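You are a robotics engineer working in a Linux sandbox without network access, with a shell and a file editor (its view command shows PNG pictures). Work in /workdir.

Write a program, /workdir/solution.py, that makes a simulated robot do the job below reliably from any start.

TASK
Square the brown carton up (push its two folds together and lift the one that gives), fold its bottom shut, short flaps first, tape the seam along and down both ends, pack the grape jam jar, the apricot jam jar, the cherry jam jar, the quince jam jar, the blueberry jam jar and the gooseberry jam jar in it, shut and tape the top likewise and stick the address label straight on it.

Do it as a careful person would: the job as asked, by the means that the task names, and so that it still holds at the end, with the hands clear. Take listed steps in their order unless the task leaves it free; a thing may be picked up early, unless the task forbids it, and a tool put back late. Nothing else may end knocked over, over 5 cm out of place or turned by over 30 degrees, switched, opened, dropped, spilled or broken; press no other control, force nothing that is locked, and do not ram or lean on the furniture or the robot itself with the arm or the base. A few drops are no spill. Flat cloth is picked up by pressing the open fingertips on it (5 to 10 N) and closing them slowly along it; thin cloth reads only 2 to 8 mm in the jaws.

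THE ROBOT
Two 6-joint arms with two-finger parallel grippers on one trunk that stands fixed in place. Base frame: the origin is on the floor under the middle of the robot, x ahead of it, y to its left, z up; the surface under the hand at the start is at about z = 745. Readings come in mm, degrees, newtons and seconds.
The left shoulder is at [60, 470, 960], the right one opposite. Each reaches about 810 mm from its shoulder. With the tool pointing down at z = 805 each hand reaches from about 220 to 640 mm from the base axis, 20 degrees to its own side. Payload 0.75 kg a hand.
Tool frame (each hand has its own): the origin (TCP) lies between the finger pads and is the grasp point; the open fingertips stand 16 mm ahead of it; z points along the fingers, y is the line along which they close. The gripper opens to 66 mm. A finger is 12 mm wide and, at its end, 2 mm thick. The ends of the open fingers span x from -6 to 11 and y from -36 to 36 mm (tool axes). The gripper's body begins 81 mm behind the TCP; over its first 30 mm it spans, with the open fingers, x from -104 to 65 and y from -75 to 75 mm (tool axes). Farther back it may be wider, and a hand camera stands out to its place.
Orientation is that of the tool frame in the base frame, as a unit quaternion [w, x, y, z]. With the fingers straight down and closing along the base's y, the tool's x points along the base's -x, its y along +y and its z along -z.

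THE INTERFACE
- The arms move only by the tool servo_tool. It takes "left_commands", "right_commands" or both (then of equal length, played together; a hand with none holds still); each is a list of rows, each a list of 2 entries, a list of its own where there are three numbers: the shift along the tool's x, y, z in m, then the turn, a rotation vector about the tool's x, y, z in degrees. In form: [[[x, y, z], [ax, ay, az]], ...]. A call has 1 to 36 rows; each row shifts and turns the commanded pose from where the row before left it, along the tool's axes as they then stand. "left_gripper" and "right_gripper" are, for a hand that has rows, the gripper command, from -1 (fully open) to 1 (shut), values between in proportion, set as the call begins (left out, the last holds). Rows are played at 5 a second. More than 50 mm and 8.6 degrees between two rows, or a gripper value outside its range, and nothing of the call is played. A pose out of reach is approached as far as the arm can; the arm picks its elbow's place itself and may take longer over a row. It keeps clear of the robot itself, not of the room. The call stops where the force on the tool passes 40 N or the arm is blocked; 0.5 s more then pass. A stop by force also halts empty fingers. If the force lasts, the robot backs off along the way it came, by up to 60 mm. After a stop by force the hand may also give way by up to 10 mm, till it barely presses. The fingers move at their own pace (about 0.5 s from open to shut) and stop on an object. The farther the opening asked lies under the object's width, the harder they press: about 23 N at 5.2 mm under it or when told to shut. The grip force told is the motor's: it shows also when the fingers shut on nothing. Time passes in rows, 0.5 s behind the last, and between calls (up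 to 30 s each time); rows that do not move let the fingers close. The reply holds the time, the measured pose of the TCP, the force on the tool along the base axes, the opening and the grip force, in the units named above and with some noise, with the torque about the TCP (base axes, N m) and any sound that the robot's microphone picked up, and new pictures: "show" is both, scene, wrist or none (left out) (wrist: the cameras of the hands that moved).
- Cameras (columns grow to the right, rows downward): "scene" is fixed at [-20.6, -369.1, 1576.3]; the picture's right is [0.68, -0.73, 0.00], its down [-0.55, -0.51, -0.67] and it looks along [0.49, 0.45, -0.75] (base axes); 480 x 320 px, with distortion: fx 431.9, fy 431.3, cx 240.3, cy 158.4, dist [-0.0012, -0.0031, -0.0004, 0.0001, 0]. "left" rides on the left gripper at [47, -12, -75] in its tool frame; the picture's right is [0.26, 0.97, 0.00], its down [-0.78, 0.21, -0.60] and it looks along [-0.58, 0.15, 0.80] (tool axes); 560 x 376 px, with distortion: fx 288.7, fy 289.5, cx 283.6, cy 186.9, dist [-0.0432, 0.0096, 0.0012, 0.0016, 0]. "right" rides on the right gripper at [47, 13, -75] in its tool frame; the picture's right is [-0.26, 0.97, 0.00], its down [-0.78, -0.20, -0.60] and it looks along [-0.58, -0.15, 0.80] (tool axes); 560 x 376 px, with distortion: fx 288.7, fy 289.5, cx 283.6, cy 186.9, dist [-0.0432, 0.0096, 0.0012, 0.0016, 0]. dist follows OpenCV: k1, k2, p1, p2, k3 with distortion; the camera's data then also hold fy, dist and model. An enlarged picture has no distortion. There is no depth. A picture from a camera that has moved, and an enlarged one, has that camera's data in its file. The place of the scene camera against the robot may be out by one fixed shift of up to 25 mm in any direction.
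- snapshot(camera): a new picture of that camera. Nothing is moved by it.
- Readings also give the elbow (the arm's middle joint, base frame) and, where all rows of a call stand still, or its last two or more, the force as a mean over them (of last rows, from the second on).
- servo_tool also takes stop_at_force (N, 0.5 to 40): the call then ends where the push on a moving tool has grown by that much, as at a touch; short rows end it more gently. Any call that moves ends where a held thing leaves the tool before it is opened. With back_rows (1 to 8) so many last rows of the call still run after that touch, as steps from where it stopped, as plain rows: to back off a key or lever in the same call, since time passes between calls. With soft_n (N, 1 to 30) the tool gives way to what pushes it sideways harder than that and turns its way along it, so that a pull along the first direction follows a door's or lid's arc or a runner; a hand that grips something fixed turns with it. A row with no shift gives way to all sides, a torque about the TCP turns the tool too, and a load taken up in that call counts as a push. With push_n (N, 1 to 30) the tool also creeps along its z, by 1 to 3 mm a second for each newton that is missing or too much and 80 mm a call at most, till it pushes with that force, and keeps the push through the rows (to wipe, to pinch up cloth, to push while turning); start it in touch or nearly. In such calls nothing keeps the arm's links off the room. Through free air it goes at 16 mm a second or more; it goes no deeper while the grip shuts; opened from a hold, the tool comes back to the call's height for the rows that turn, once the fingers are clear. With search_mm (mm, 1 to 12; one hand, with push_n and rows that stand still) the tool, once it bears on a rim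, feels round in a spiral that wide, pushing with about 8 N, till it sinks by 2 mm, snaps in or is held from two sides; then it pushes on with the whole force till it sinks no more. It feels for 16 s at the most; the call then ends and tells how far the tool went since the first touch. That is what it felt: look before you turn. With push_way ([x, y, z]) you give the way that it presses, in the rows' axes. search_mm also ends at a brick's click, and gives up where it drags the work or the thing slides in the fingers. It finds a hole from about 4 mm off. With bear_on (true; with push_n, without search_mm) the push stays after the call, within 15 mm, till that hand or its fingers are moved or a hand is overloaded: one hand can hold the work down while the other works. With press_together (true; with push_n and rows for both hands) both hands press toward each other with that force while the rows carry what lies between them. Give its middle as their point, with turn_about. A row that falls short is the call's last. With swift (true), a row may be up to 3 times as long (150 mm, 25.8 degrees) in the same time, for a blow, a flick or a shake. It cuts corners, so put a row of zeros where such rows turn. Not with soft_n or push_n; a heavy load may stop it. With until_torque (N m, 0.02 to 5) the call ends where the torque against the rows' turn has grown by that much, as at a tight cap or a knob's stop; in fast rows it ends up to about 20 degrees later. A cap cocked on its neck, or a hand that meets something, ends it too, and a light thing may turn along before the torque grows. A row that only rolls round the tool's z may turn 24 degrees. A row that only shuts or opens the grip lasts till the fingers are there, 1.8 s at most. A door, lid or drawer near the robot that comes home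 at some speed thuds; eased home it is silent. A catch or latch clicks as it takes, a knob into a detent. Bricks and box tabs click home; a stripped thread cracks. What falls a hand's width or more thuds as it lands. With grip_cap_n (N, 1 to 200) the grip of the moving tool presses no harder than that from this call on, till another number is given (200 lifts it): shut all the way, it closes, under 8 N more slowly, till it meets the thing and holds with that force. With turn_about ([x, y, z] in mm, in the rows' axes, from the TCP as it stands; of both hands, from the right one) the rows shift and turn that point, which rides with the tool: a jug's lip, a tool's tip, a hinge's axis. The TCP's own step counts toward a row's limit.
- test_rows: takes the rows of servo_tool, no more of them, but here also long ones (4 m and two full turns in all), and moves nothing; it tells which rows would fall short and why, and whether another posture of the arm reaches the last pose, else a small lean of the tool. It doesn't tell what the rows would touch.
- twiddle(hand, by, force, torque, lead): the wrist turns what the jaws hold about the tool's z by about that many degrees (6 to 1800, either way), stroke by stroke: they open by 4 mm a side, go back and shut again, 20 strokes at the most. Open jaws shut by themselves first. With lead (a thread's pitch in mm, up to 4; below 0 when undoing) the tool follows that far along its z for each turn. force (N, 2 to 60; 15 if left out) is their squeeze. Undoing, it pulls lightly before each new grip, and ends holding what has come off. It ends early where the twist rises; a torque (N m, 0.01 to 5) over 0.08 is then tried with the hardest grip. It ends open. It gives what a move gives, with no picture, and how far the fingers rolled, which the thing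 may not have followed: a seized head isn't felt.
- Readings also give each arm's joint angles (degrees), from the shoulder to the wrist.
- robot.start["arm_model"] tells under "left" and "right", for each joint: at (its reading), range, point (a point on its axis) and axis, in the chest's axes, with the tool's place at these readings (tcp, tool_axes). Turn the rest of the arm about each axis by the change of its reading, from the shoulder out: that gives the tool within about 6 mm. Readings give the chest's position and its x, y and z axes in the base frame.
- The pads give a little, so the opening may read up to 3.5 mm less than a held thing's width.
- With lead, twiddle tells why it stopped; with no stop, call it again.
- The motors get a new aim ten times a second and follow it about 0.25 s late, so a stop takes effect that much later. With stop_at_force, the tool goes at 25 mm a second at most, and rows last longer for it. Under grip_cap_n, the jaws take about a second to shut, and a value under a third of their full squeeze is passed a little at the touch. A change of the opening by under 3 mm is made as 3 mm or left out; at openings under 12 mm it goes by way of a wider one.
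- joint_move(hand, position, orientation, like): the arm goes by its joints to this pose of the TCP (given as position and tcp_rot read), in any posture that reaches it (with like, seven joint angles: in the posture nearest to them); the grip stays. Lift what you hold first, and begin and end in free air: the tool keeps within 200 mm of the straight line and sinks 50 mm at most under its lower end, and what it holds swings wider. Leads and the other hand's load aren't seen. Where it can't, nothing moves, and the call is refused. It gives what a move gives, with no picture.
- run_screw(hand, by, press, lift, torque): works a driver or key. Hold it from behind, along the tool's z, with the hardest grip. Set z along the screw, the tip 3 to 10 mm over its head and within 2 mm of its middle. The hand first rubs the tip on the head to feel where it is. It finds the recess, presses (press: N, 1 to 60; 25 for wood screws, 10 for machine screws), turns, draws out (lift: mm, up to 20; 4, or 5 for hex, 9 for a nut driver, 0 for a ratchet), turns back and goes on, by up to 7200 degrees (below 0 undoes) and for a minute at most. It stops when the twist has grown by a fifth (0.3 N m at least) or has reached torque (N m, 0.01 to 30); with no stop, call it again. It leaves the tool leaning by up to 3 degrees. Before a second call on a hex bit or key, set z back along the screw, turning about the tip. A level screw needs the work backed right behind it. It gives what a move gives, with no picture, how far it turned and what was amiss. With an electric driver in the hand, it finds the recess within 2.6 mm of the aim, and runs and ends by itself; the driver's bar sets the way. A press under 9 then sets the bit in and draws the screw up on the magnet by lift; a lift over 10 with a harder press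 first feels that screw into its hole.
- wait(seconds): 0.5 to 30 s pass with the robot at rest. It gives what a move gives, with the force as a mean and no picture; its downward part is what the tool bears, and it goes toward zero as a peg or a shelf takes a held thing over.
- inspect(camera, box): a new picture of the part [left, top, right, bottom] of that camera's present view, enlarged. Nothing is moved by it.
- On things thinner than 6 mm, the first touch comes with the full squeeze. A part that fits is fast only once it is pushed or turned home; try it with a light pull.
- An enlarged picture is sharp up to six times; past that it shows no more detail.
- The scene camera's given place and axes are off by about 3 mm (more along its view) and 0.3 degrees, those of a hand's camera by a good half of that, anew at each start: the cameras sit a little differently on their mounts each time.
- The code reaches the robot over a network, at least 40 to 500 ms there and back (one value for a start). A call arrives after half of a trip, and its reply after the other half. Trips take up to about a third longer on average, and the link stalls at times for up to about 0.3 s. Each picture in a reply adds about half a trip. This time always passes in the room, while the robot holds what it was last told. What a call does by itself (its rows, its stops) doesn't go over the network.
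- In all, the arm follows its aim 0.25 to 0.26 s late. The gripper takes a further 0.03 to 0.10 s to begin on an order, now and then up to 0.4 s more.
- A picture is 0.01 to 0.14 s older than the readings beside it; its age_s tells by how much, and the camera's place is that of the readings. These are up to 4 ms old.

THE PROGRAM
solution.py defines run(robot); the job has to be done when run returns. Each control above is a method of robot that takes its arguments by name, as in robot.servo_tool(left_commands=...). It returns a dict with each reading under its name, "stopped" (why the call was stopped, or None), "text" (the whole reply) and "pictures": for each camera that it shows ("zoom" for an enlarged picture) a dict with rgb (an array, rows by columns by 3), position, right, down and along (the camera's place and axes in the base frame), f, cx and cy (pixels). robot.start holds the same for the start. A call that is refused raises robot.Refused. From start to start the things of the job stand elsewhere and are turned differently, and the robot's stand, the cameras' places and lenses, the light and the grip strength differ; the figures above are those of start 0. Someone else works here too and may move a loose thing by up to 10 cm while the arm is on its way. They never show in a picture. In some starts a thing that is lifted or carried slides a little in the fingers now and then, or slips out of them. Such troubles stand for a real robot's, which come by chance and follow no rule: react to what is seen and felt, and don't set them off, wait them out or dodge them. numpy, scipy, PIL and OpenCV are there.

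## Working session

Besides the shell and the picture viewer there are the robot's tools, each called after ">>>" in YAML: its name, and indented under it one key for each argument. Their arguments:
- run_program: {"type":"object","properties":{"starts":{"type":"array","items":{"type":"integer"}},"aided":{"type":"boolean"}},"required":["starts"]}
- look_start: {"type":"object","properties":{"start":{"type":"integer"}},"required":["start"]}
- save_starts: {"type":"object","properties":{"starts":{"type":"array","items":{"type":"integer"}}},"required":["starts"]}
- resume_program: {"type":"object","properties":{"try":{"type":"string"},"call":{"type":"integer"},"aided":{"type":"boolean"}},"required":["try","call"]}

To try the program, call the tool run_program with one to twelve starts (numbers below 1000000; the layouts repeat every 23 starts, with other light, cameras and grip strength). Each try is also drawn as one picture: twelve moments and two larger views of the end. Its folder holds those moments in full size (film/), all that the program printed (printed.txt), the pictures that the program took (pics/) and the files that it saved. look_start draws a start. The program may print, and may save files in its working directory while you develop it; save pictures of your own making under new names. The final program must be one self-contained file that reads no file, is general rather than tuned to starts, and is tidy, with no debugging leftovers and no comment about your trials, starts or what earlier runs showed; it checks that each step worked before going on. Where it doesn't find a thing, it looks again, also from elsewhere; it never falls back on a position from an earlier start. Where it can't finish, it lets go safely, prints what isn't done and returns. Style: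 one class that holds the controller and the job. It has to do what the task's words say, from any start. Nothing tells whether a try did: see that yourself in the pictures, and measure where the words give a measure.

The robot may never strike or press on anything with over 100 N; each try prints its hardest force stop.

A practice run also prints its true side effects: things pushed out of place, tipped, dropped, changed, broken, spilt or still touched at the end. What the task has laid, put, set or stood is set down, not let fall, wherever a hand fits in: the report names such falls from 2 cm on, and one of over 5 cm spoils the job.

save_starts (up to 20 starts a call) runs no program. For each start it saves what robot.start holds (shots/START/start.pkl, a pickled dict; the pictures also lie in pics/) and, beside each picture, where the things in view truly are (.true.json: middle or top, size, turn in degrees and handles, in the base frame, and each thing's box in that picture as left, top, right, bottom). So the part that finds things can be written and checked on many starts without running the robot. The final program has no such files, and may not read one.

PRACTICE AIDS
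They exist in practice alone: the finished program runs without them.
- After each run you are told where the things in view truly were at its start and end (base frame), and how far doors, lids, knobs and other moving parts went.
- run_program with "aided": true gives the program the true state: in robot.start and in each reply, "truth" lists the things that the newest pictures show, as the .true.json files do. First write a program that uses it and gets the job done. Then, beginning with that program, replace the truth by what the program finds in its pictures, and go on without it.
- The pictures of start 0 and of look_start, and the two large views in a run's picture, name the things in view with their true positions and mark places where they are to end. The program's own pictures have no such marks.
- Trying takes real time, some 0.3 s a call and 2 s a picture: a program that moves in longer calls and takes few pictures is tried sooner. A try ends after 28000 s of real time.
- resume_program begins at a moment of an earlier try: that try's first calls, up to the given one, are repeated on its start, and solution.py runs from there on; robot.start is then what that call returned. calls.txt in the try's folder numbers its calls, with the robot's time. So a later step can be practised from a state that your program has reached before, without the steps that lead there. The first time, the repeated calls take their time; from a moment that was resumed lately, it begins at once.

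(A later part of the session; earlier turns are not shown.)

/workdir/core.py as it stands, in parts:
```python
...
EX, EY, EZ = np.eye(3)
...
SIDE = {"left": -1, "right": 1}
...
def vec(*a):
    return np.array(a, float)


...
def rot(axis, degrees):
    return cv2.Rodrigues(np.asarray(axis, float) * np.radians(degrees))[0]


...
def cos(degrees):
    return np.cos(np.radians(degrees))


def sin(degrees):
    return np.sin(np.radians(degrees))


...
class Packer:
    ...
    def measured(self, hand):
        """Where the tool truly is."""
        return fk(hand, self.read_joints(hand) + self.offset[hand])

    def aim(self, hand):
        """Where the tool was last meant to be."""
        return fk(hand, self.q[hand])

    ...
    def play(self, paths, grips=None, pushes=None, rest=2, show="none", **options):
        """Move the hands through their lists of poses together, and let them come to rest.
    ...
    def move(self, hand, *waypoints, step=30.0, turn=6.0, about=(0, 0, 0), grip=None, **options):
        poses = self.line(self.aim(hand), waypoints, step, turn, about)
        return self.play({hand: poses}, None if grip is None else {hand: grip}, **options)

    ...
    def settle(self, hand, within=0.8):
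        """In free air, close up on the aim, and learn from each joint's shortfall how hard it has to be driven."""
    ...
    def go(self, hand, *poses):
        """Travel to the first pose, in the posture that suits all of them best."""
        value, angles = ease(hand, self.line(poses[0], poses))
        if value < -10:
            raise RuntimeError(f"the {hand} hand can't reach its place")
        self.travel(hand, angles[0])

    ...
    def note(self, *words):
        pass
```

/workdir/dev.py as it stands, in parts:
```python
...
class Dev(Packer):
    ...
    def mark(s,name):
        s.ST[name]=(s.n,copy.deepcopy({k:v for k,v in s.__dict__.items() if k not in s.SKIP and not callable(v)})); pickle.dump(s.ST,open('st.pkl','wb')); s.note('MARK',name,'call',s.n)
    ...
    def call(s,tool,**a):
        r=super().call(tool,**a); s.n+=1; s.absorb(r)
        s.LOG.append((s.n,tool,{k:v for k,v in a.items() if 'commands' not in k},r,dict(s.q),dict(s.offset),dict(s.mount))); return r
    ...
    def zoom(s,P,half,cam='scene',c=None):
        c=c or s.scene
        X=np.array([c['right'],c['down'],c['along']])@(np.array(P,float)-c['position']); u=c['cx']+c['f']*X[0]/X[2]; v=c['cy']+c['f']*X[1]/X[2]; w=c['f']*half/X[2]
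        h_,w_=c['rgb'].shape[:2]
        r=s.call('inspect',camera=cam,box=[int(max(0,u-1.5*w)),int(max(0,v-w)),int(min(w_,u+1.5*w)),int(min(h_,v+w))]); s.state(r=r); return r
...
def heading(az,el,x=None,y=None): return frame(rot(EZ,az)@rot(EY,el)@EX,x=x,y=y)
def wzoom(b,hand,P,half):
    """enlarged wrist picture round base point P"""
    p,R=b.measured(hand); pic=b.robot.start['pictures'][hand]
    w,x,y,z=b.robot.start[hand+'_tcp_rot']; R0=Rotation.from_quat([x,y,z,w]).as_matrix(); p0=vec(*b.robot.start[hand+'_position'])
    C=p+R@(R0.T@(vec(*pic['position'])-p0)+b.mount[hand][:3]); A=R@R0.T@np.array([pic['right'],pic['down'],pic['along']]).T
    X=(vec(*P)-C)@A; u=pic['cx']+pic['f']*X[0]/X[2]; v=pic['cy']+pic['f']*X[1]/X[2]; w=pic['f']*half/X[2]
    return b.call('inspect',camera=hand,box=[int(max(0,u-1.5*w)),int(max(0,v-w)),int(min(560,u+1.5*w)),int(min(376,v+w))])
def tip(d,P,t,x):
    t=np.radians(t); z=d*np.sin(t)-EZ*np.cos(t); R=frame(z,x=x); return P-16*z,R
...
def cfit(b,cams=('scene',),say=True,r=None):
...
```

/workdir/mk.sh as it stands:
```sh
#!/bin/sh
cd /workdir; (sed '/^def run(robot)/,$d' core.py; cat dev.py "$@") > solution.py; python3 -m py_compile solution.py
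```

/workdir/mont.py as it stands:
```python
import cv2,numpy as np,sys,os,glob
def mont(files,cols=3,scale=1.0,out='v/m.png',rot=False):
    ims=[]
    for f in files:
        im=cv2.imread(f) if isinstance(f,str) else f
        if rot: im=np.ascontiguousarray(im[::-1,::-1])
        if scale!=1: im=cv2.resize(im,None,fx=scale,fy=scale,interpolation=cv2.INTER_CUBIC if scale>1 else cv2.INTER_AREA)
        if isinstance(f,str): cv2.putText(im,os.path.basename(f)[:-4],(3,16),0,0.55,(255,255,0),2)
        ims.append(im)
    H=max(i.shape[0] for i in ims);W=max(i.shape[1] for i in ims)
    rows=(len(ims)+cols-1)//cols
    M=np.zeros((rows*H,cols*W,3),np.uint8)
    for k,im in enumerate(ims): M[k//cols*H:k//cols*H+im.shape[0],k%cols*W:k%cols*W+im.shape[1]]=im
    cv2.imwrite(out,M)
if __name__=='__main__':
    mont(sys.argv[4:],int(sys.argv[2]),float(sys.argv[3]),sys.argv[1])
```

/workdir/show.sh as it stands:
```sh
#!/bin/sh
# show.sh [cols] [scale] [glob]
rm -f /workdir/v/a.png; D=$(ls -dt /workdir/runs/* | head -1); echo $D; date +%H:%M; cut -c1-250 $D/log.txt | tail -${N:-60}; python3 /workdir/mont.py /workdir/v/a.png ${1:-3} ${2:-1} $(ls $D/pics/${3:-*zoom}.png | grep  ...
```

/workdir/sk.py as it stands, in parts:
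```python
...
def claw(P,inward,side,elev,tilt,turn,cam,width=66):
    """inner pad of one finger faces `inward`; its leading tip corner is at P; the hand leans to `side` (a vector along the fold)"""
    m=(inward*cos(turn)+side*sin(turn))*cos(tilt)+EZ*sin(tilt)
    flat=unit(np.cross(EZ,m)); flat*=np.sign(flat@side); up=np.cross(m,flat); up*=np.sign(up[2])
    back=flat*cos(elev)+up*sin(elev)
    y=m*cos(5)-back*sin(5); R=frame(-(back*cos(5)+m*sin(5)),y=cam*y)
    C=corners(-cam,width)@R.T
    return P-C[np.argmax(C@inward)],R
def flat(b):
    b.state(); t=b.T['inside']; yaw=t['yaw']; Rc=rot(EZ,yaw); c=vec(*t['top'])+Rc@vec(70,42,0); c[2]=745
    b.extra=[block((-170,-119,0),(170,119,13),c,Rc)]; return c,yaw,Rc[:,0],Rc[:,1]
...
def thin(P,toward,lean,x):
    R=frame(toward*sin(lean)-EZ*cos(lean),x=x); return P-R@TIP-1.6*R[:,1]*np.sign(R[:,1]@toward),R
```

```bash
cd /workdir && N=60 ./show.sh 4 0.8 '*scene'
```

```text
/workdir/runs/042_start4
02:41
   FIT A [190.2  60.7 748.9] u [-0.3 -0.1] w [0.01, 1.0, -0.0] th 2.1 rms 0.2 lb=-1 
63 play t113 |l [505 27 764] e[2.5 2.1 -0.5] r1 F[4 1 -3] w66
   FIT A [187.9  59.8 748.8] u [ 0.3 -0.1] w [-0.0, 1.0, -0.0] th 2.3 rms 0.2 lb=-1 
64 play t116 |l [502 26 787] e[1.8 2 -2.6] r1 F[-1 2 -2] w66
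   FIT A [186.8  59.7 749. ] u [ 0.4 -0.1] w [-0.01, 1.0, -0.0] th 10.2 rms 0.2 lb=-1 
65 play t118 |r [310 -57 755] e[0.5 0.5 0.9] r0 F[1 -3 6] w0
   FIT A [186.   66.6 748.6] u [-0.3  0.1] w [0.0, 1.0, -0.0] th 9.6 rms 0.2 lb=-2 
66 play t121 |r [310 -57 755] e[0.5 0.1 0.6] r0 F[-4 -1 8] w0 |l [500 26 787] e[0.1 1.2 -2.3] r0 F[2 3 -1] w66
   FIT A [185.9  66.5 748.8] u [-0.2 -0.1] w [0.0, 1.0, -0.0] th 9.6 rms 0.2 lb=-2 
67 play t124 |l [495 31 798] e[3.5 6.1 -8.7] r1 F[9 -1 -5] w66
   FIT A [181.2  64.8 749.3] u [ 1.2 -0.1] w [-0.02, 1.0, 0.0] th 12.3 rms 0.2 kb=1 lb=-1 
68 play t127 |l [468 11 821] e[-17.6 -13.9 -1.2] r2 F[6 -5 -2] w66
   FIT A [180.6  64.3 749.1] u [ 1.4 -0. ] w [-0.03, 1.0, -0.0] th 8.1 rms 0.2 kb=1 lb=-3 
69 play t129 |r [310 -53 755] e[0.2 0 1 ] r0 F[-1 -5 10] w0
   FIT A [182.1  66.3 748.7] u [ 1.4 -0. ] w [-0.03, 1.0, -0.0] th 7.9 rms 0.2 kb=1 lb=-4 
```

View /workdir/v/a.png

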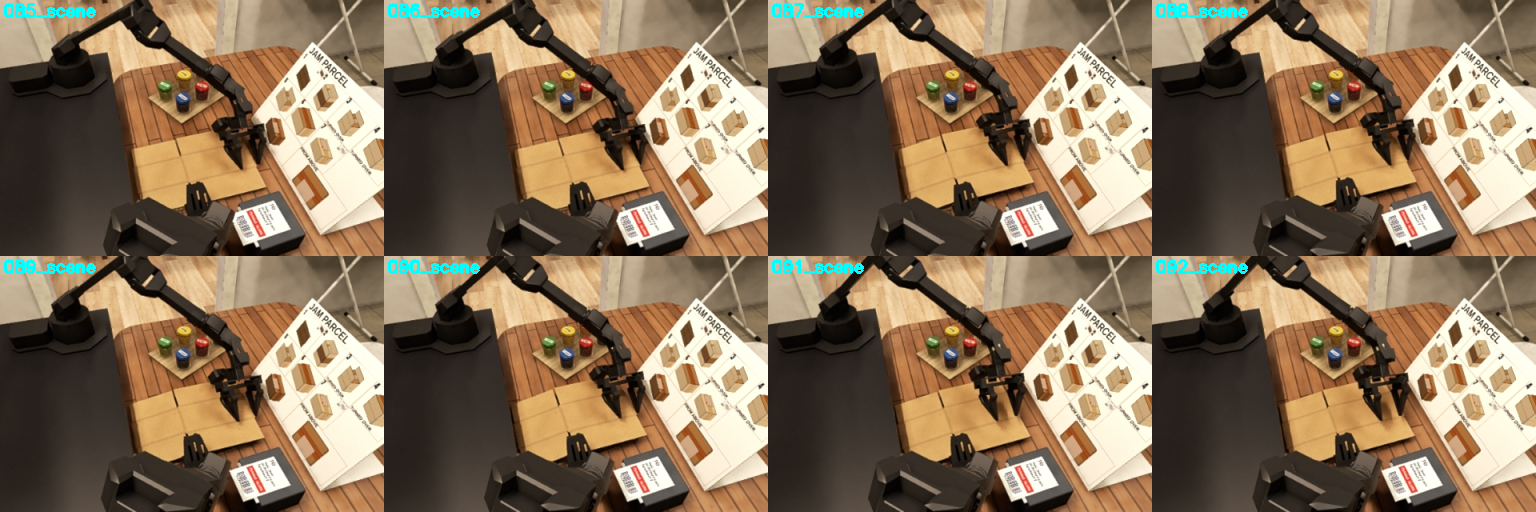

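```bash
cd /workdir && cat > e19.py <<'E'
RESUME=('041_start4','b')
def job(b):
    dz,dr=-3.2*EZ,-3.0*EZ; A=vec(189.3,49.2,745); ex=rot(EZ,1)@EX; ey=np.cross(EZ,ex)
    g=lambda y,z:thin(A+120*ex-y*ey+z*EZ+dr,rot(EZ,8)@ey,45,ex)
    f=lambda P,tilt=22:claw(P+dz-35*ey,-ex,ey,45,tilt,-12,1)
    A1,R,_=cfit(b); ex1=R[:,0]; c=A1+170*ex1; c[2]=745; B=c+170*ex1
    def arc(th,over=0,low=0): return c+(30+140*cos(th)-over+low*-cos(th))*ex1+((140-low)*sin(th))*EZ
    cfit(b,r=b.move('left',f(arc(0,0)),step=3,show='scene',pushes={'left':-3*ex-ey}))
    cfit(b,r=b.move('left',f(arc(6)),f(arc(10)),step=4,show='scene'))
    if b.fit[2]<7: return
    cfit(b,r=b.move('right',g(98,2),step=3,show='scene',pushes={'right':-8*EZ+3*ey}))
    d=ex+0.3*ey
    for H in (5,8,11,14):
        cfit(b,r=b.play({'right':[g(98,2)]*3,'left':[f(arc(10))]*3},pushes={'right':-28*EZ+H*d/2,'left':-H*d},show='scene'))
        if b.fit[2]>11.5: break
    b.zoom(arc(10),50); wzoom(b,'left',arc(10)-35*ey,35)
    for th in (14,18,25): cfit(b,r=b.move('left',f(arc(th,0,4)),step=4,show='scene'))
    if b.fit[2]<15: return
    for t0,t1 in ((30,45),(50,70),(75,85)): cfit(b,r=b.move('left',*[f(arc(th,-3,10)) for th in range(t0,t1+1,5)],step=12,show='scene'))
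    b.mark('c')
    cfit(b,r=b.move('left',*[f(arc(th,-3,10)) for th in range(80,34,-5)],f(arc(35,-25,0)),step=15,pushes={'left':0*ex},show='scene'))
    b.move('right',g(100,10),g(140,30),pushes={'right':0*ex}); cfit(b); b.mark('d')
E
./mk.sh sk.py e19.py
```

```text
(no output)
```

>>> resume_program:
  try: "041_start4"
  call: 61
  aided: true

```text
start 4: the program ran to its end; ended at 129 s after 9 calls; force stops 0; side effects: jam carton right is still touched; jam carton back is still touched; jam carton front bottom is still touched; jam carton left bottom is still touched; picture: runs/043_start4/film.png
truly, at the start (base frame, mm): grape jam jar middle [544.0, 383.0, 783.0], turned 126.0 degrees; brown carton inside top [317.0, -5.0, 818.0], turned 0.0 degrees; apricot jam jar middle [503.0, 463.0, 783.0], turned 104.0 degrees; cherry jam jar middle [467.0, 342.0, 783.0], turned 138.0 degrees; quince jam jar middle [425.0, 422.0, 783.0], turned 113.0 degrees; blueberry jam jar middle [389.0, 301.0, 783.0], turned 118.0 degrees; gooseberry jam jar middle [347.0, 381.0, 783.0], turned 130.0 degrees; address label middle [443.0, -176.0, 820.0], turned -87.0 degrees; brown carton left wall middle [286.0, 37.0, 753.0], turned to 2.0 degrees (shut 90.0, open 0.0); brown carton left bottom flap middle [287.0, -43.0, 753.0], turned to 0.0 degrees (shut 90.0, open 0.0); brown carton left top flap middle [286.0, 116.0, 753.0], turned to 0.0 degrees (shut 90.0, open 0.0); brown carton front bottom flap middle [317.0, -47.0, 747.0], turned to 0.0 degrees (shut 90.0, open 0.0); brown carton front top flap middle [316.0, 121.0, 747.0], turned to 0.0 degrees (shut 90.0, open 0.0); brown carton back wall middle [456.0, 38.0, 756.0], turned to 178.0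 degrees (shut 90.0, open 0.0); brown carton back bottom flap middle [457.0, -46.0, 756.0], turned to 0.0 degrees (shut 90.0, open 0.0); brown carton back top flap middle [456.0, 121.0, 756.0], turned to 0.0 degrees (shut 90.0, open 0.0)
truly, at the end (base frame, mm): brown carton middle [286.0, 61.0, 747.0], turned 0.0 degrees; grape jam jar middle [544.0, 383.0, 783.0], turned 126.0 degrees; brown carton inside top [286.0, 19.0, 819.0], turned 0.0 degrees; apricot jam jar middle [503.0, 463.0, 783.0], turned 104.0 degrees; cherry jam jar middle [467.0, 342.0, 783.0], turned 138.0 degrees; quince jam jar middle [425.0, 422.0, 783.0], turned 113.0 degrees; blueberry jam jar middle [389.0, 301.0, 783.0], turned 118.0 degrees; gooseberry jam jar middle [347.0, 381.0, 783.0], turned 130.0 degrees; address label middle [443.0, -176.0, 820.0], turned -87.0 degrees; brown carton front bottom flap middle [287.0, -23.0, 747.0], turned to 0.0 degrees (shut 90.0, open 0.0); brown carton right wall middle [456.0, 62.0, 759.0], turned to 10.3 degrees (shut 90.0, open 0.0); brown carton right bottom flap middle [456.0, -17.0, 759.0], turned to -0.1 degrees (shut 90.0, open 0.0); brown carton left bottom flap middle [255.0, -19.0, 764.0], turned to -0.9 degrees (shut 90.0, open 0.0); brown carton back wall middle [424.0, 62.0, 776.0], turned to 169.7 degrees (shut 90.0, open 0.0); brown carton back bottom flap middle [425.0, -22.0, 775.0], turned to 0.4 degrees (shut 90.0, open 0.0); brown carton left wall middle [255.0, 61.0, 763.0], turned to 10.3 degrees (shut 90.0, open 0.0)
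truly, parts that move: brown carton left wall turns from 90 (shut) to 0 (open) degrees: 2 at the start, 2 to 10.3 on the way, 10.3 at the end; brown carton left bottom flap turns from 90 (shut) to 0 (open) degrees: 0 at the start, -1.4 to 0 on the way, -0.9 at the end; brown carton left top flap turns from 90 (shut) to 0 (open) degrees: 0 at the start, 0 to 0 on the way, 0 at the end; brown carton front bottom flap turns from 90 (shut) to 0 (open) degrees: 0 at the start, -0.1 to 0 on the way, 0 at the end; brown carton front top flap turns from 90 (shut) to 0 (open) degrees: 0 at the start, 0 to 0 on the way, 0 at the end; brown carton back wall turns from 90 (shut) to 0 (open) degrees: 178 at the start, 169.7 to 178 on the way, 169.7 at the end; brown carton back bottom flap turns from 90 (shut) to 0 (open) degrees: 0 at the start, 0 to 0.4 on the way, 0.4 at the end; brown carton back top flap turns from 90 (shut) to 0 (open) degrees: 0 at the start, 0 to 0.4 on the way, 0.4 at the end
EXC
```

```bash
cd /workdir && N=60 ./show.sh 2 1
```

```text
/workdir/runs/043_start4
02:44
   FIT A [190.1  60.6 748.9] u [-0.3 -0.1] w [0.0, 1.0, 0.0] th 2.1 rms 0.2 lb=-1 
63 play t113 |l [504 26 765] e[1.9 1 -0.2] r1 F[13 -4 -4] w66
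   FIT A [187.   59.6 748.8] u [ 0.4 -0.1] w [-0.01, 1.0, 0.0] th 2.3 rms 0.2 lb=-1 
64 play t116 |l [502 26 787] e[1.3 0.9 -2.4] r0 F[6 0 -4] w66
   FIT A [186.4  59.4 748.9] u [ 0.6 -0.1] w [-0.01, 1.0, -0.0] th 10.4 rms 0.2 lb=-1 
65 play t118 |r [311 -61 755] e[1.3 -1.9 0.9] r0 F[-1 -6 6] w0
   FIT A [186.4  60.7 748.8] u [ 0.3 -0.1] w [-0.01, 1.0, -0.0] th 10.4 rms 0.2  
66 play t121 |r [311 -61 755] e[1.6 -2 0.8] r0 F[-6 -7 22] w0 |l [501 25 786] e[0.6 0.5 -2.8] r0 F[6 0 -4] w66
   FIT A [186.3  60.7 749. ] u [ 0.3 -0.1] w [-0.01, 1.0, -0.0] th 10.1 rms 0.2 lb=-1 
67 play t123 |r [311 -61 755] e[1.6 -2 0.8] r0 F[-4 -4 20] w0 |l [501 25 787] e[1.1 0.8 -2.8] r1 F[18 -5 -5] w66
   FIT A [186.3  60.7 749.1] u [ 0.4 -0.1] w [-0.01, 1.0, 0.0] th 10.0 rms 0.2 lb=-1 
68 play t126 |r [311 -61 755] e[1.5 -2.1 0.7] r0 F[-6 -4 17] w0 |l [501 26 787] e[1.1 0.9 -2.3] r1 F[10 2 -4] w66
   FIT A [186.3  60.6 749. ] u [ 0.4 -0.1] w [-0.01, 1.0, -0.0] th 10.1 rms 0.2 lb=-1 
69 play t128 |r [312 -61 755] e[1.9 -2.2 0.6] r0 F[-6 -4 21] w0 |l [501 26 787] e[1.1 1 -2.7] r1 F[20 1 -2] w66
   FIT A [186.4  60.7 748.9] u [ 0.4 -0.1] w [-0.01, 1.0, -0.0] th 10.3 rms 0.2  
   STATE  carton:[286, 61, 747] y0.0 t0 inside:[286, 19, 819] y0.0 tNone lbf=-0.9 lw=10.2 rw=10.2
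Traceback (most recent call last):
  File "solution.py", line 638, in run
    try: job(b)
         ~~~^^^
  File "solution.py", line 759, in job
    b.zoom(arc(10),50); wzoom(b,'left',arc(10)-35*ey,35)
                        ~~~~~^^^^^^^^^^^^^^^^^^^^^^^^^^^
  File "solution.py", line 644, in wzoom
    p,R=b.measured(hand); pic=b.robot.start['pictures'][hand]
                              ~~~~~~~~~~~~~~~~~~~~~~~~~^^^^^^
KeyError: 'left'
```

```bash
cd /workdir && python3 - <<'E'
s=open('dev.py').read()
a=s.index('def wzoom'); b=s.index('def tip(')
s=s[:a]+'''def wzoom(b,hand,P,half):
    """enlarged wrist picture round base point P"""
    p,R=b.measured(hand); sg=-SIDE[hand]
    C=p+R@(vec(47,-12*sg,-75)+b.mount[hand][:3]); A=R@np.array([[.26*sg,.97,0],[-.78,.2*sg,-.6],[-.58,.15*sg,.8]]).T
    X=(vec(*P)-C)@A; u=283.6+289*X[0]/X[2]; v=187+289*X[1]/X[2]; w=289*half/X[2]
    return b.call('inspect',camera=hand,box=[int(max(0,u-1.5*w)),int(max(0,v-w)),int(min(560,u+1.5*w)),int(min(376,v+w))])
'''+s[b:]
open('dev.py','w').write(s)
E
sed -i 's/for H in (5,8,11,14)/for H in (12,)/; s/    b.zoom(arc(10),50); wzoom(b,.left.,arc(10)-35\*ey,35)/    wzoom(b,"left",arc(10)-35*ey-25*ex,45)/' e19.py; ./mk.sh sk.py e19.py
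```

```text
(no output)
```

>>> resume_program:
  try: "041_start4"
  call: 61
  aided: true

```text
start 4: the program ran to its end; ended at 129 s after 9 calls; force stops 0; side effects: jam carton back is still touched; jam carton left top is still touched; jam carton front bottom is still touched; jam carton back bottom is still touched; picture: runs/044_start4/film.png
truly, at the start (base frame, mm): grape jam jar middle [544.0, 383.0, 783.0], turned 126.0 degrees; brown carton inside top [317.0, -5.0, 818.0], turned 0.0 degrees; apricot jam jar middle [503.0, 463.0, 783.0], turned 104.0 degrees; cherry jam jar middle [467.0, 342.0, 783.0], turned 138.0 degrees; quince jam jar middle [425.0, 422.0, 783.0], turned 113.0 degrees; blueberry jam jar middle [389.0, 301.0, 783.0], turned 118.0 degrees; gooseberry jam jar middle [347.0, 381.0, 783.0], turned 130.0 degrees; address label middle [443.0, -176.0, 820.0], turned -87.0 degrees; brown carton left wall middle [286.0, 37.0, 753.0], turned to 2.0 degrees (shut 90.0, open 0.0); brown carton left bottom flap middle [287.0, -43.0, 753.0], turned to 0.0 degrees (shut 90.0, open 0.0); brown carton left top flap middle [286.0, 116.0, 753.0], turned to 0.0 degrees (shut 90.0, open 0.0); brown carton front bottom flap middle [317.0, -47.0, 747.0], turned to 0.0 degrees (shut 90.0, open 0.0); brown carton front top flap middle [316.0, 121.0, 747.0], turned to 0.0 degrees (shut 90.0, open 0.0); brown carton back wall middle [456.0, 38.0, 756.0], turned to 178.0 degrees (shut 90.0, open 0.0); brown carton back bottom flap middle [457.0, -46.0, 756.0], turned to 0.0 degrees (shut 90.0, open 0.0); brown carton back top flap middle [456.0, 121.0, 756.0], turned to 0.0 degrees (shut 90.0, open 0.0)
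truly, at the end (base frame, mm): brown carton middle [276.0, 64.0, 758.0], turned 3.0 degrees; grape jam jar middle [544.0, 383.0, 783.0], turned 126.0 degrees; brown carton inside top [279.0, 16.0, 826.0], turned 3.0 degrees; apricot jam jar middle [503.0, 463.0, 783.0], turned 104.0 degrees; cherry jam jar middle [467.0, 342.0, 783.0], turned 138.0 degrees; quince jam jar middle [425.0, 422.0, 783.0], turned 113.0 degrees; blueberry jam jar middle [389.0, 301.0, 783.0], turned 118.0 degrees; gooseberry jam jar middle [347.0, 381.0, 783.0], turned 130.0 degrees; address label middle [443.0, -176.0, 820.0], turned -87.0 degrees; brown carton front bottom flap middle [281.0, -20.0, 751.0], turned to -1.8 degrees (shut 90.0, open 0.0); brown carton left bottom flap middle [249.0, -20.0, 772.0], turned to -0.7 degrees (shut 90.0, open 0.0); brown carton right wall middle [445.0, 73.0, 774.0], turned to 13.1 degrees (shut 90.0, open 0.0); brown carton right bottom flap middle [450.0, -7.0, 766.0], turned to -2.8 degrees (shut 90.0, open 0.0); brown carton back wall middle [412.0, 69.0, 794.0], turned to 166.9 degrees (shut 90.0, open 0.0); brown carton back bottom flap middle [418.0, -14.0, 785.0], turned to 4.1 degrees (shut 90.0, open 0.0); brown carton left wall middle [244.0, 60.0, 778.0], turned to 13.1 degrees (shut 90.0, open 0.0)
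truly, parts that move: brown carton left wall turns from 90 (shut) to 0 (open) degrees: 2 at the start, 2 to 13.1 on the way, 13.1 at the end; brown carton left bottom flap turns from 90 (shut) to 0 (open) degrees: 0 at the start, -1.1 to 0 on the way, -0.7 at the end; brown carton left top flap turns from 90 (shut) to 0 (open) degrees: 0 at the start, 0 to 0 on the way, 0 at the end; brown carton front bottom flap turns from 90 (shut) to 0 (open) degrees: 0 at the start, -1.8 to 0.1 on the way, -1.8 at the end; brown carton front top flap turns from 90 (shut) to 0 (open) degrees: 0 at the start, 0 to 0 on the way, 0 at the end; brown carton back wall turns from 90 (shut) to 0 (open) degrees: 178 at the start, 166.9 to 178 on the way, 166.9 at the end; brown carton back bottom flap turns from 90 (shut) to 0 (open) degrees: 0 at the start, 0 to 4.1 on the way, 4.1 at the end; brown carton back top flap turns from 90 (shut) to 0 (open) degrees: 0 at the start, 0 to 0.4 on the way, 0.4 at the end
```

```bash
cd /workdir && N=60 ./show.sh 2 1
```

```text
/workdir/runs/044_start4
02:45
   FIT A [190.1  60.6 748.9] u [-0.3 -0.1] w [0.0, 1.0, 0.0] th 2.1 rms 0.2 lb=-1 
63 play t113 |l [504 27 764] e[1.9 2.1 -0.8] r0 F[4 1 -2] w66
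   FIT A [187.   59.6 749.1] u [ 0.4 -0. ] w [-0.01, 1.0, 0.0] th 2.5 rms 0.2 lb=-1 
64 play t116 |l [501 26 788] e[0.8 0.9 -1.2] r0 F[-3 6 -2] w66
   FIT A [186.2  59.3 748.7] u [ 0.6 -0. ] w [-0.01, 1.0, 0.0] th 10.5 rms 0.2 lb=-1 
65 play t118 |r [312 -61 756] e[2.1 -1.5 1.2] r0 F[-1 -4 6] w0
   FIT A [185.7  60.4 748.8] u [ 0.6 -0.1] w [-0.01, 1.0, -0.0] th 10.5 rms 0.2 lb=-1 
66 play t121 |r [311 -61 755] e[1.4 -1.5 0.2] r0 F[-8 -7 21] w0 |l [500 25 788] e[0.1 0.5 -1 ] r0 F[17 0 -3] w66
   FIT A [185.5  60.5 748.8] u [ 0.6 -0.1] w [-0.01, 1.0, -0.0] th 10.5 rms 0.2  
68 play t124 |l [498 29 792] e[3.5 4.1 -5.5] r1 F[13 2 -5] w66
   FIT A [183.1  60.  748.8] u [1.2 0. ] w [-0.02, 1.0, 0.0] th 12.0 rms 0.2 kb=1 
69 play t126 |l [496 30 797] e[3.8 5.2 -9.9] r1 F[18 -1 -8] w66
   FIT A [180.9  59.2 749.5] u [ 1.8 -0.1] w [-0.03, 1.0, 0.01] th 12.2 rms 0.2 kb=2 
70 play t129 |l [491 34 808] e[5.8 9.5 -14.4] r2 F[17 1 -10] w66
   FIT A [176.4  57.6 759.9] u [3.5 0. ] w [-0.06, 1.0, 0.08] th 13.2 rms 0.2 kb=4 fb=-2 rb=-3 
```

```bash
cd /workdir && ls runs/044_start4 runs/044_start4/film runs/044_start4/pics | tail -32; python3 mont.py v/a.png 2 1 $(ls runs/044_start4/pics/*zoom.png | tail -1) $(ls runs/044_start4/film/* | tail -1)
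```

```text
00_108s.png
01_110s.png
02_113s.png
03_113s.png
04_116s.png
05_118s.png
06_121s.png
07_124s.png
08_126s.png
09_126s.png
10_129s.png
11_129s.png

runs/044_start4/pics:
085_scene.json
085_scene.png
086_scene.json
086_scene.png
087_scene.json
087_scene.png
088_scene.json
088_scene.png
089_scene.json
089_scene.png
090_zoom.json
090_zoom.png
091_scene.json
091_scene.png
092_scene.json
092_scene.png
093_scene.json
093_scene.png
```

View /workdir/v/a.png

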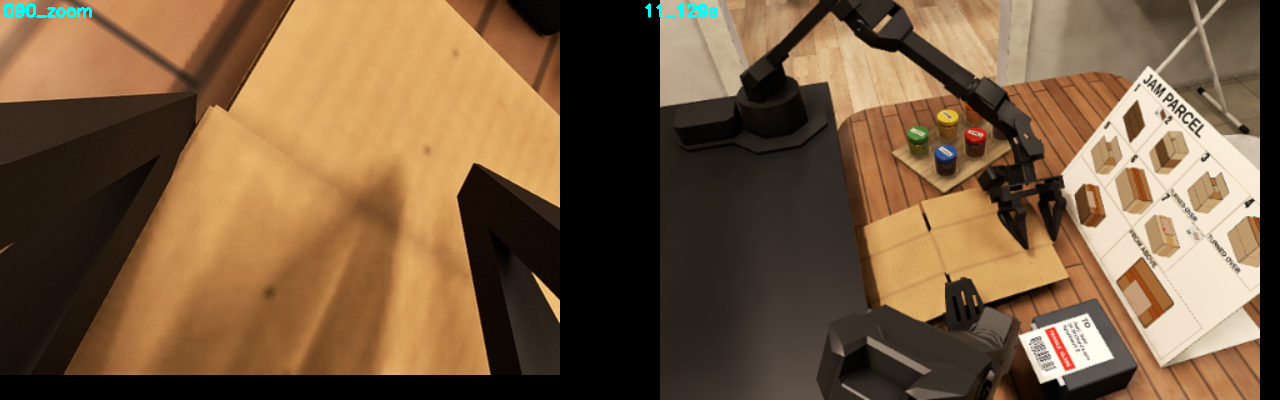

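```bash
cd /workdir && python3 - <<'E'
s=open('e19.py').read()
s=s.replace('''    wzoom(b,"left",arc(10)-35*ey-25*ex,45)\n''','')
s=s.replace("    if b.fit[2]<15: return\n","    P=A+135*ex-105*ey+25*EZ; b.zoom(P,55); wzoom(b,'right',P,40); b.call('snapshot',camera='right'); b.note(b.measured('right'))\n    if b.fit[2]<15: return\n").replace("(14,18,25)","(14,18)")
open('e19.py','w').write(s)
E
./mk.sh sk.py e19.py
```

```text
(no output)
```

>>> resume_program:
  try: "041_start4"
  call: 61
  aided: true

```text
start 4: the program ran to its end; ended at 128 s after 10 calls; force stops 0; side effects: jam carton right is still touched; jam carton back is still touched; jam carton front bottom is still touched; jam carton back bottom is still touched; picture: runs/045_start4/film.png
truly, at the start (base frame, mm): grape jam jar middle [544.0, 383.0, 783.0], turned 126.0 degrees; brown carton inside top [317.0, -5.0, 818.0], turned 0.0 degrees; apricot jam jar middle [503.0, 463.0, 783.0], turned 104.0 degrees; cherry jam jar middle [467.0, 342.0, 783.0], turned 138.0 degrees; quince jam jar middle [425.0, 422.0, 783.0], turned 113.0 degrees; blueberry jam jar middle [389.0, 301.0, 783.0], turned 118.0 degrees; gooseberry jam jar middle [347.0, 381.0, 783.0], turned 130.0 degrees; address label middle [443.0, -176.0, 820.0], turned -87.0 degrees; brown carton left wall middle [286.0, 37.0, 753.0], turned to 2.0 degrees (shut 90.0, open 0.0); brown carton left bottom flap middle [287.0, -43.0, 753.0], turned to 0.0 degrees (shut 90.0, open 0.0); brown carton left top flap middle [286.0, 116.0, 753.0], turned to 0.0 degrees (shut 90.0, open 0.0); brown carton front bottom flap middle [317.0, -47.0, 747.0], turned to 0.0 degrees (shut 90.0, open 0.0); brown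 carton front top flap middle [316.0, 121.0, 747.0], turned to 0.0 degrees (shut 90.0, open 0.0); brown carton back wall middle [456.0, 38.0, 756.0], turned to 178.0 degrees (shut 90.0, open 0.0); brown carton back bottom flap middle [457.0, -46.0, 756.0], turned to 0.0 degrees (shut 90.0, open 0.0); brown carton back top flap middle [456.0, 121.0, 756.0], turned to 0.0 degrees (shut 90.0, open 0.0)
truly, at the end (base frame, mm): brown carton middle [281.0, 62.0, 747.0], turned 2.0 degrees; grape jam jar middle [544.0, 383.0, 783.0], turned 126.0 degrees; brown carton inside top [282.0, 20.0, 819.0], turned 2.0 degrees; apricot jam jar middle [503.0, 463.0, 783.0], turned 104.0 degrees; cherry jam jar middle [467.0, 342.0, 783.0], turned 138.0 degrees; quince jam jar middle [425.0, 422.0, 783.0], turned 113.0 degrees; blueberry jam jar middle [389.0, 301.0, 783.0], turned 118.0 degrees; gooseberry jam jar middle [347.0, 381.0, 783.0], turned 130.0 degrees; address label middle [443.0, -176.0, 820.0], turned -87.0 degrees; brown carton front bottom flap middle [284.0, -21.0, 747.0], turned to -0.0 degrees (shut 90.0, open 0.0); brown carton right wall middle [449.0, 68.0, 763.0], turned to 12.7 degrees (shut 90.0, open 0.0); brown carton left bottom flap middle [251.0, -19.0, 766.0], turned to 0.1 degrees (shut 90.0, open 0.0); brown carton right bottom flap middle [452.0, -12.0, 762.0], turned to -0.7 degrees (shut 90.0, open 0.0); brown carton back wall middle [417.0, 67.0, 782.0], turned to 167.3 degrees (shut 90.0, open 0.0); brown carton back bottom flap middle [420.0, -17.0, 780.0], turned to 1.7 degrees (shut 90.0, open 0.0); brown carton left wall middle [249.0, 61.0, 766.0], turned to 12.7 degrees (shut 90.0, open 0.0)
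truly, parts that move: brown carton left wall turns from 90 (shut) to 0 (open) degrees: 2 at the start, 2 to 12.7 on the way, 12.7 at the end; brown carton left bottom flap turns from 90 (shut) to 0 (open) degrees: 0 at the start, -1.1 to 0.1 on the way, 0.1 at the end; brown carton left top flap turns from 90 (shut) to 0 (open) degrees: 0 at the start, 0 to 0 on the way, 0 at the end; brown carton front bottom flap turns from 90 (shut) to 0 (open) degrees: 0 at the start, -0.1 to 0 on the way, -0 at the end; brown carton front top flap turns from 90 (shut) to 0 (open) degrees: 0 at the start, 0 to 0 on the way, 0 at the end; brown carton back wall turns from 90 (shut) to 0 (open) degrees: 178 at the start, 167.3 to 178 on the way, 167.3 at the end; brown carton back bottom flap turns from 90 (shut) to 0 (open) degrees: 0 at the start, 0 to 1.7 on the way, 1.7 at the end; brown carton back top flap turns from 90 (shut) to 0 (open) degrees: 0 at the start, 0 to 0.4 on the way, 0.4 at the end
```

```bash
cd /workdir && N=5 ./show.sh 3 1 '*[mt]'
```

```text
/workdir/runs/045_start4
02:47
   FIT A [180.9  59.  748.9] u [2.  0.1] w [-0.03, 1.0, 0.0] th 12.7 rms 0.2 kb=2 
   STATE  carton:[281, 62, 747] y2.0 t0 kbf=1.7 inside:[282, 20, 819] y2.0 tNone lw=12.7 rbf=-0.7 rw=12.7
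(array([308.4, -59.3, 754.8]), array([[ 1. ,  0. , -0.1],
       [ 0.1, -0.7,  0.7],
       [-0.1, -0.7, -0.7]]))
```

View /workdir/v/a.png

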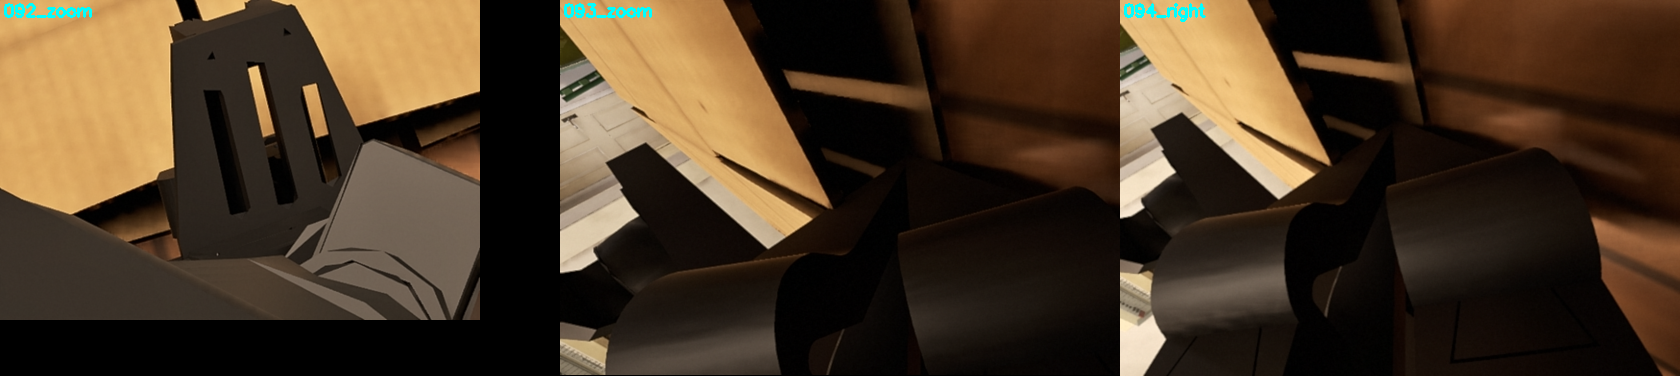

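```bash
cd /workdir
cat > e19.py <<'E'
RESUME=('040_start4','a')
def job(b):
    dz,dr=-3.2*EZ,-3.7*EZ
    c,yaw,ex,ey=flat(b); A=c-170*ex; B=c+170*ex
    g=lambda y,z:thin(A+90*ex-y*ey+z*EZ+dr,ey,45,-ex)
    f=lambda P,tilt=22:claw(P+dz-35*ey,-ex,ey,45,tilt,-12,1)
    def at(y,z,**k):
        b.move('right',g(y,z),step=2,**k); e=b.measured('right')[0]-b.aim('right')[0]; return z+e[2]
    b.go('right',g(145,30),g(100,0))
    b.move('right',g(140,10)); dr=dr+at(140,-4)*EZ; b.note('table',dr)
    at(140,5.5); at(126,5.5); b.settle('right',1)
    at(114,5.5); at(111,3); b.note('LANDED',at(108,-1))
    b.move('right',g(108,2),pushes={'right':-10*EZ}); A1,R,_=cfit(b); ex1=R[:,0]; c=A1+170*ex1; c[2]=745; B=c+170*ex1
    b.move('left',f(B+10*ex+20*EZ),f(B+10*ex-1*EZ),step=4); b.mark('b')
    def arc(th,over=0,low=0): return c+(30+140*cos(th)-over+low*-cos(th))*ex1+((140-low)*sin(th))*EZ
    d=ex+0.28*ey
    cfit(b,r=b.move('left',f(arc(0,0)),step=3,show='scene',pushes={'left':-4*d}))
    cfit(b,r=b.move('left',f(arc(6)),f(arc(12)),step=4,show='scene'))
    if b.fit[2]<7: return
    cfit(b,r=b.move('right',g(100,2),step=3,show='scene',pushes={'right':-10*EZ+4*ey}))
    H=10; cfit(b,r=b.play({'right':[g(100,2)]*3,'left':[f(arc(12))]*3},pushes={'right':-25*EZ+H*d/2,'left':-H*d},show='scene'))
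    for th in (18,25): cfit(b,r=b.move('left',f(arc(th,0,4)),step=4,show='scene'))
    if b.fit[2]<15: return
    b.mark('b2')
    for t0,t1 in ((30,45),(50,70),(75,85)): cfit(b,r=b.move('left',*[f(arc(th,-3,10)) for th in range(t0,t1+1,5)],step=12,show='scene'))
    b.mark('c')
    cfit(b,r=b.move('left',*[f(arc(th,-3,10)) for th in range(80,34,-5)],f(arc(35,-25,0)),step=15,pushes={'left':0*ex},show='scene'))
    b.move('right',g(100,10),g(140,30),pushes={'right':0*ex}); cfit(b); b.mark('d')
E
./mk.sh sk.py e19.py
```

```text
(no output)
```

>>> resume_program:
  try: "040_start4"
  call: 28
  aided: true

```text
start 4: the program ran to its end; ended at 90 s after 17 calls; force stops 0; side effects: jam carton left bottom is still touched; picture: runs/046_start4/film.png
truly, at the start (base frame, mm): grape jam jar middle [544.0, 383.0, 783.0], turned 126.0 degrees; brown carton inside top [317.0, -5.0, 818.0], turned 0.0 degrees; apricot jam jar middle [503.0, 463.0, 783.0], turned 104.0 degrees; cherry jam jar middle [467.0, 342.0, 783.0], turned 138.0 degrees; quince jam jar middle [425.0, 422.0, 783.0], turned 113.0 degrees; blueberry jam jar middle [389.0, 301.0, 783.0], turned 118.0 degrees; gooseberry jam jar middle [347.0, 381.0, 783.0], turned 130.0 degrees; address label middle [443.0, -176.0, 820.0], turned -87.0 degrees; brown carton left wall middle [286.0, 37.0, 753.0], turned to 2.0 degrees (shut 90.0, open 0.0); brown carton left bottom flap middle [287.0, -43.0, 753.0], turned to 0.0 degrees (shut 90.0, open 0.0); brown carton left top flap middle [286.0, 116.0, 753.0], turned to 0.0 degrees (shut 90.0, open 0.0); brown carton front bottom flap middle [317.0, -47.0, 747.0], turned to 0.0 degrees (shut 90.0, open 0.0); brown carton front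 top flap middle [316.0, 121.0, 747.0], turned to 0.0 degrees (shut 90.0, open 0.0); brown carton back wall middle [456.0, 38.0, 756.0], turned to 178.0 degrees (shut 90.0, open 0.0); brown carton back bottom flap middle [457.0, -46.0, 756.0], turned to 0.0 degrees (shut 90.0, open 0.0); brown carton back top flap middle [456.0, 121.0, 756.0], turned to 0.0 degrees (shut 90.0, open 0.0)
truly, at the end (base frame, mm): grape jam jar middle [544.0, 383.0, 783.0], turned 126.0 degrees; brown carton inside top [286.0, 12.0, 818.0], turned 3.0 degrees; apricot jam jar middle [503.0, 463.0, 783.0], turned 104.0 degrees; cherry jam jar middle [467.0, 342.0, 783.0], turned 138.0 degrees; quince jam jar middle [425.0, 422.0, 783.0], turned 113.0 degrees; blueberry jam jar middle [389.0, 301.0, 783.0], turned 118.0 degrees; gooseberry jam jar middle [347.0, 381.0, 783.0], turned 130.0 degrees; address label middle [443.0, -176.0, 820.0], turned -87.0 degrees; brown carton front bottom flap middle [288.0, -30.0, 747.0], turned to 0.0 degrees (shut 90.0, open 0.0); brown carton left bottom flap middle [258.0, -27.0, 753.0], turned to 0.4 degrees (shut 90.0, open 0.0); brown carton right bottom flap middle [457.0, -16.0, 749.0], turned to 0.0 degrees (shut 90.0, open 0.0); brown carton back bottom flap middle [428.0, -22.0, 755.0], turned to 0.4 degrees (shut 90.0, open 0.0); brown carton right wall middle [453.0, 63.0, 749.0], turned to 2.0 degrees (shut 90.0, open 0.0); brown carton back wall middle [423.0, 62.0, 756.0], turned to 178.0 degrees (shut 90.0, open 0.0); brown carton left wall middle [253.0, 52.0, 753.0], turned to 2.0 degrees (shut 90.0, open 0.0); brown carton right top flap middle [449.0, 143.0, 749.0], turned to -0.0 degrees (shut 90.0, open 0.0)
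truly, parts that move: brown carton left wall turns from 90 (shut) to 0 (open) degrees: 2 at the start, 2 to 2 on the way, 2 at the end; brown carton left bottom flap turns from 90 (shut) to 0 (open) degrees: 0 at the start, 0 to 0.5 on the way, 0.4 at the end; brown carton left top flap turns from 90 (shut) to 0 (open) degrees: 0 at the start, 0 to 0 on the way, 0 at the end; brown carton front bottom flap turns from 90 (shut) to 0 (open) degrees: 0 at the start, 0 to 0 on the way, 0 at the end; brown carton front top flap turns from 90 (shut) to 0 (open) degrees: 0 at the start, 0 to 0 on the way, 0 at the end; brown carton back wall turns from 90 (shut) to 0 (open) degrees: 178 at the start, 178 to 178 on the way, 178 at the end; brown carton back bottom flap turns from 90 (shut) to 0 (open) degrees: 0 at the start, 0 to 0.4 on the way, 0.4 at the end; brown carton back top flap turns from 90 (shut) to 0 (open) degrees: 0 at the start, 0 to 0.5 on the way, 0.5 at the end
```

```bash
cd /workdir && N=45 ./show.sh 4 0.8 '*scene'
```

```text
/workdir/runs/046_start4
02:49
   STATE  carton:[289, 51, 747] y1.0 t0 inside:[290, 9, 819] y1.0 tNone lw=2 rw=2
30 swing t54 |r [287 -106 848] e[2.3 0.2 -3.4] r1 F[4 6 -6] w0
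31 swing t56 |r [288 -105 786] e[3 1.5 4.4] r1 F[0 1 4] w0
32 play t57 |r [285 -102 761] e[0.3 -0.8 -0.6] r1 F[-1 -1 -1] w0
33 play t60 |r [290 -98 759] e[5.4 3.4 11.3] r3 F[-9 -8 15] w0
table [0.  0.  3.6]
34 play t64 |r [285 -102 763] e[0.1 -0.5 -1.3] r0 F[2 1 -1] w0
35 play t67 |r [284 -89 764] e[-0.9 -1.4 -0.3] r0 F[-2 -3 -1] w0
36 play t68 |r [286 -87 765] e[1 1 0.3] r1 F[2 3 -1] w0
37 play t70 |r [285 -87 765] e[0.4 0.3 0.4] r0 F[2 0 0] w0
38 play t73 |r [283 -77 764] e[-1.3 -1.3 -0.4] r0 F[-1 -3 3] w0
39 play t75 |r [285 -73 762] e[1 0 0.4] r0 F[1 -1 0] w0
40 play t77 |r [286 -67 762] e[1.5 2.3 4.5] r1 F[-2 0 2] w0
LANDED 3.5191729885606264
41 play t79 |r [284 -68 762] e[-0.6 1.4 1.3] r1 F[0 0 7] w0
   FIT A [189.8  51.7 748.9] u [ 0.8 -0.1] w [-0.01, 1.0, 0.0] th 2.1 rms 0.2  
43 play t84 |l [513 22 766] e[0.6 0 2.5] r0 F[2 -1 1] w66
MARK b call 43
44 play t86 |l [505 25 763] e[3.3 2.8 -2.3] r0 F[14 -6 -4] w66
   FIT A [188.1  50.7 748.9] u [ 1.4 -0.1] w [-0.02, 1.0, 0.0] th 2.1 rms 0.2  
45 play t90 |l [481 10 790] e[-17.7 -12 -4.1] r2 F[-3 2 -2] w66
   FIT A [183.4  48.6 748.9] u [ 3.2 -0.1] w [-0.06, 1.0, 0.0] th 2.1 rms 0.2  
```

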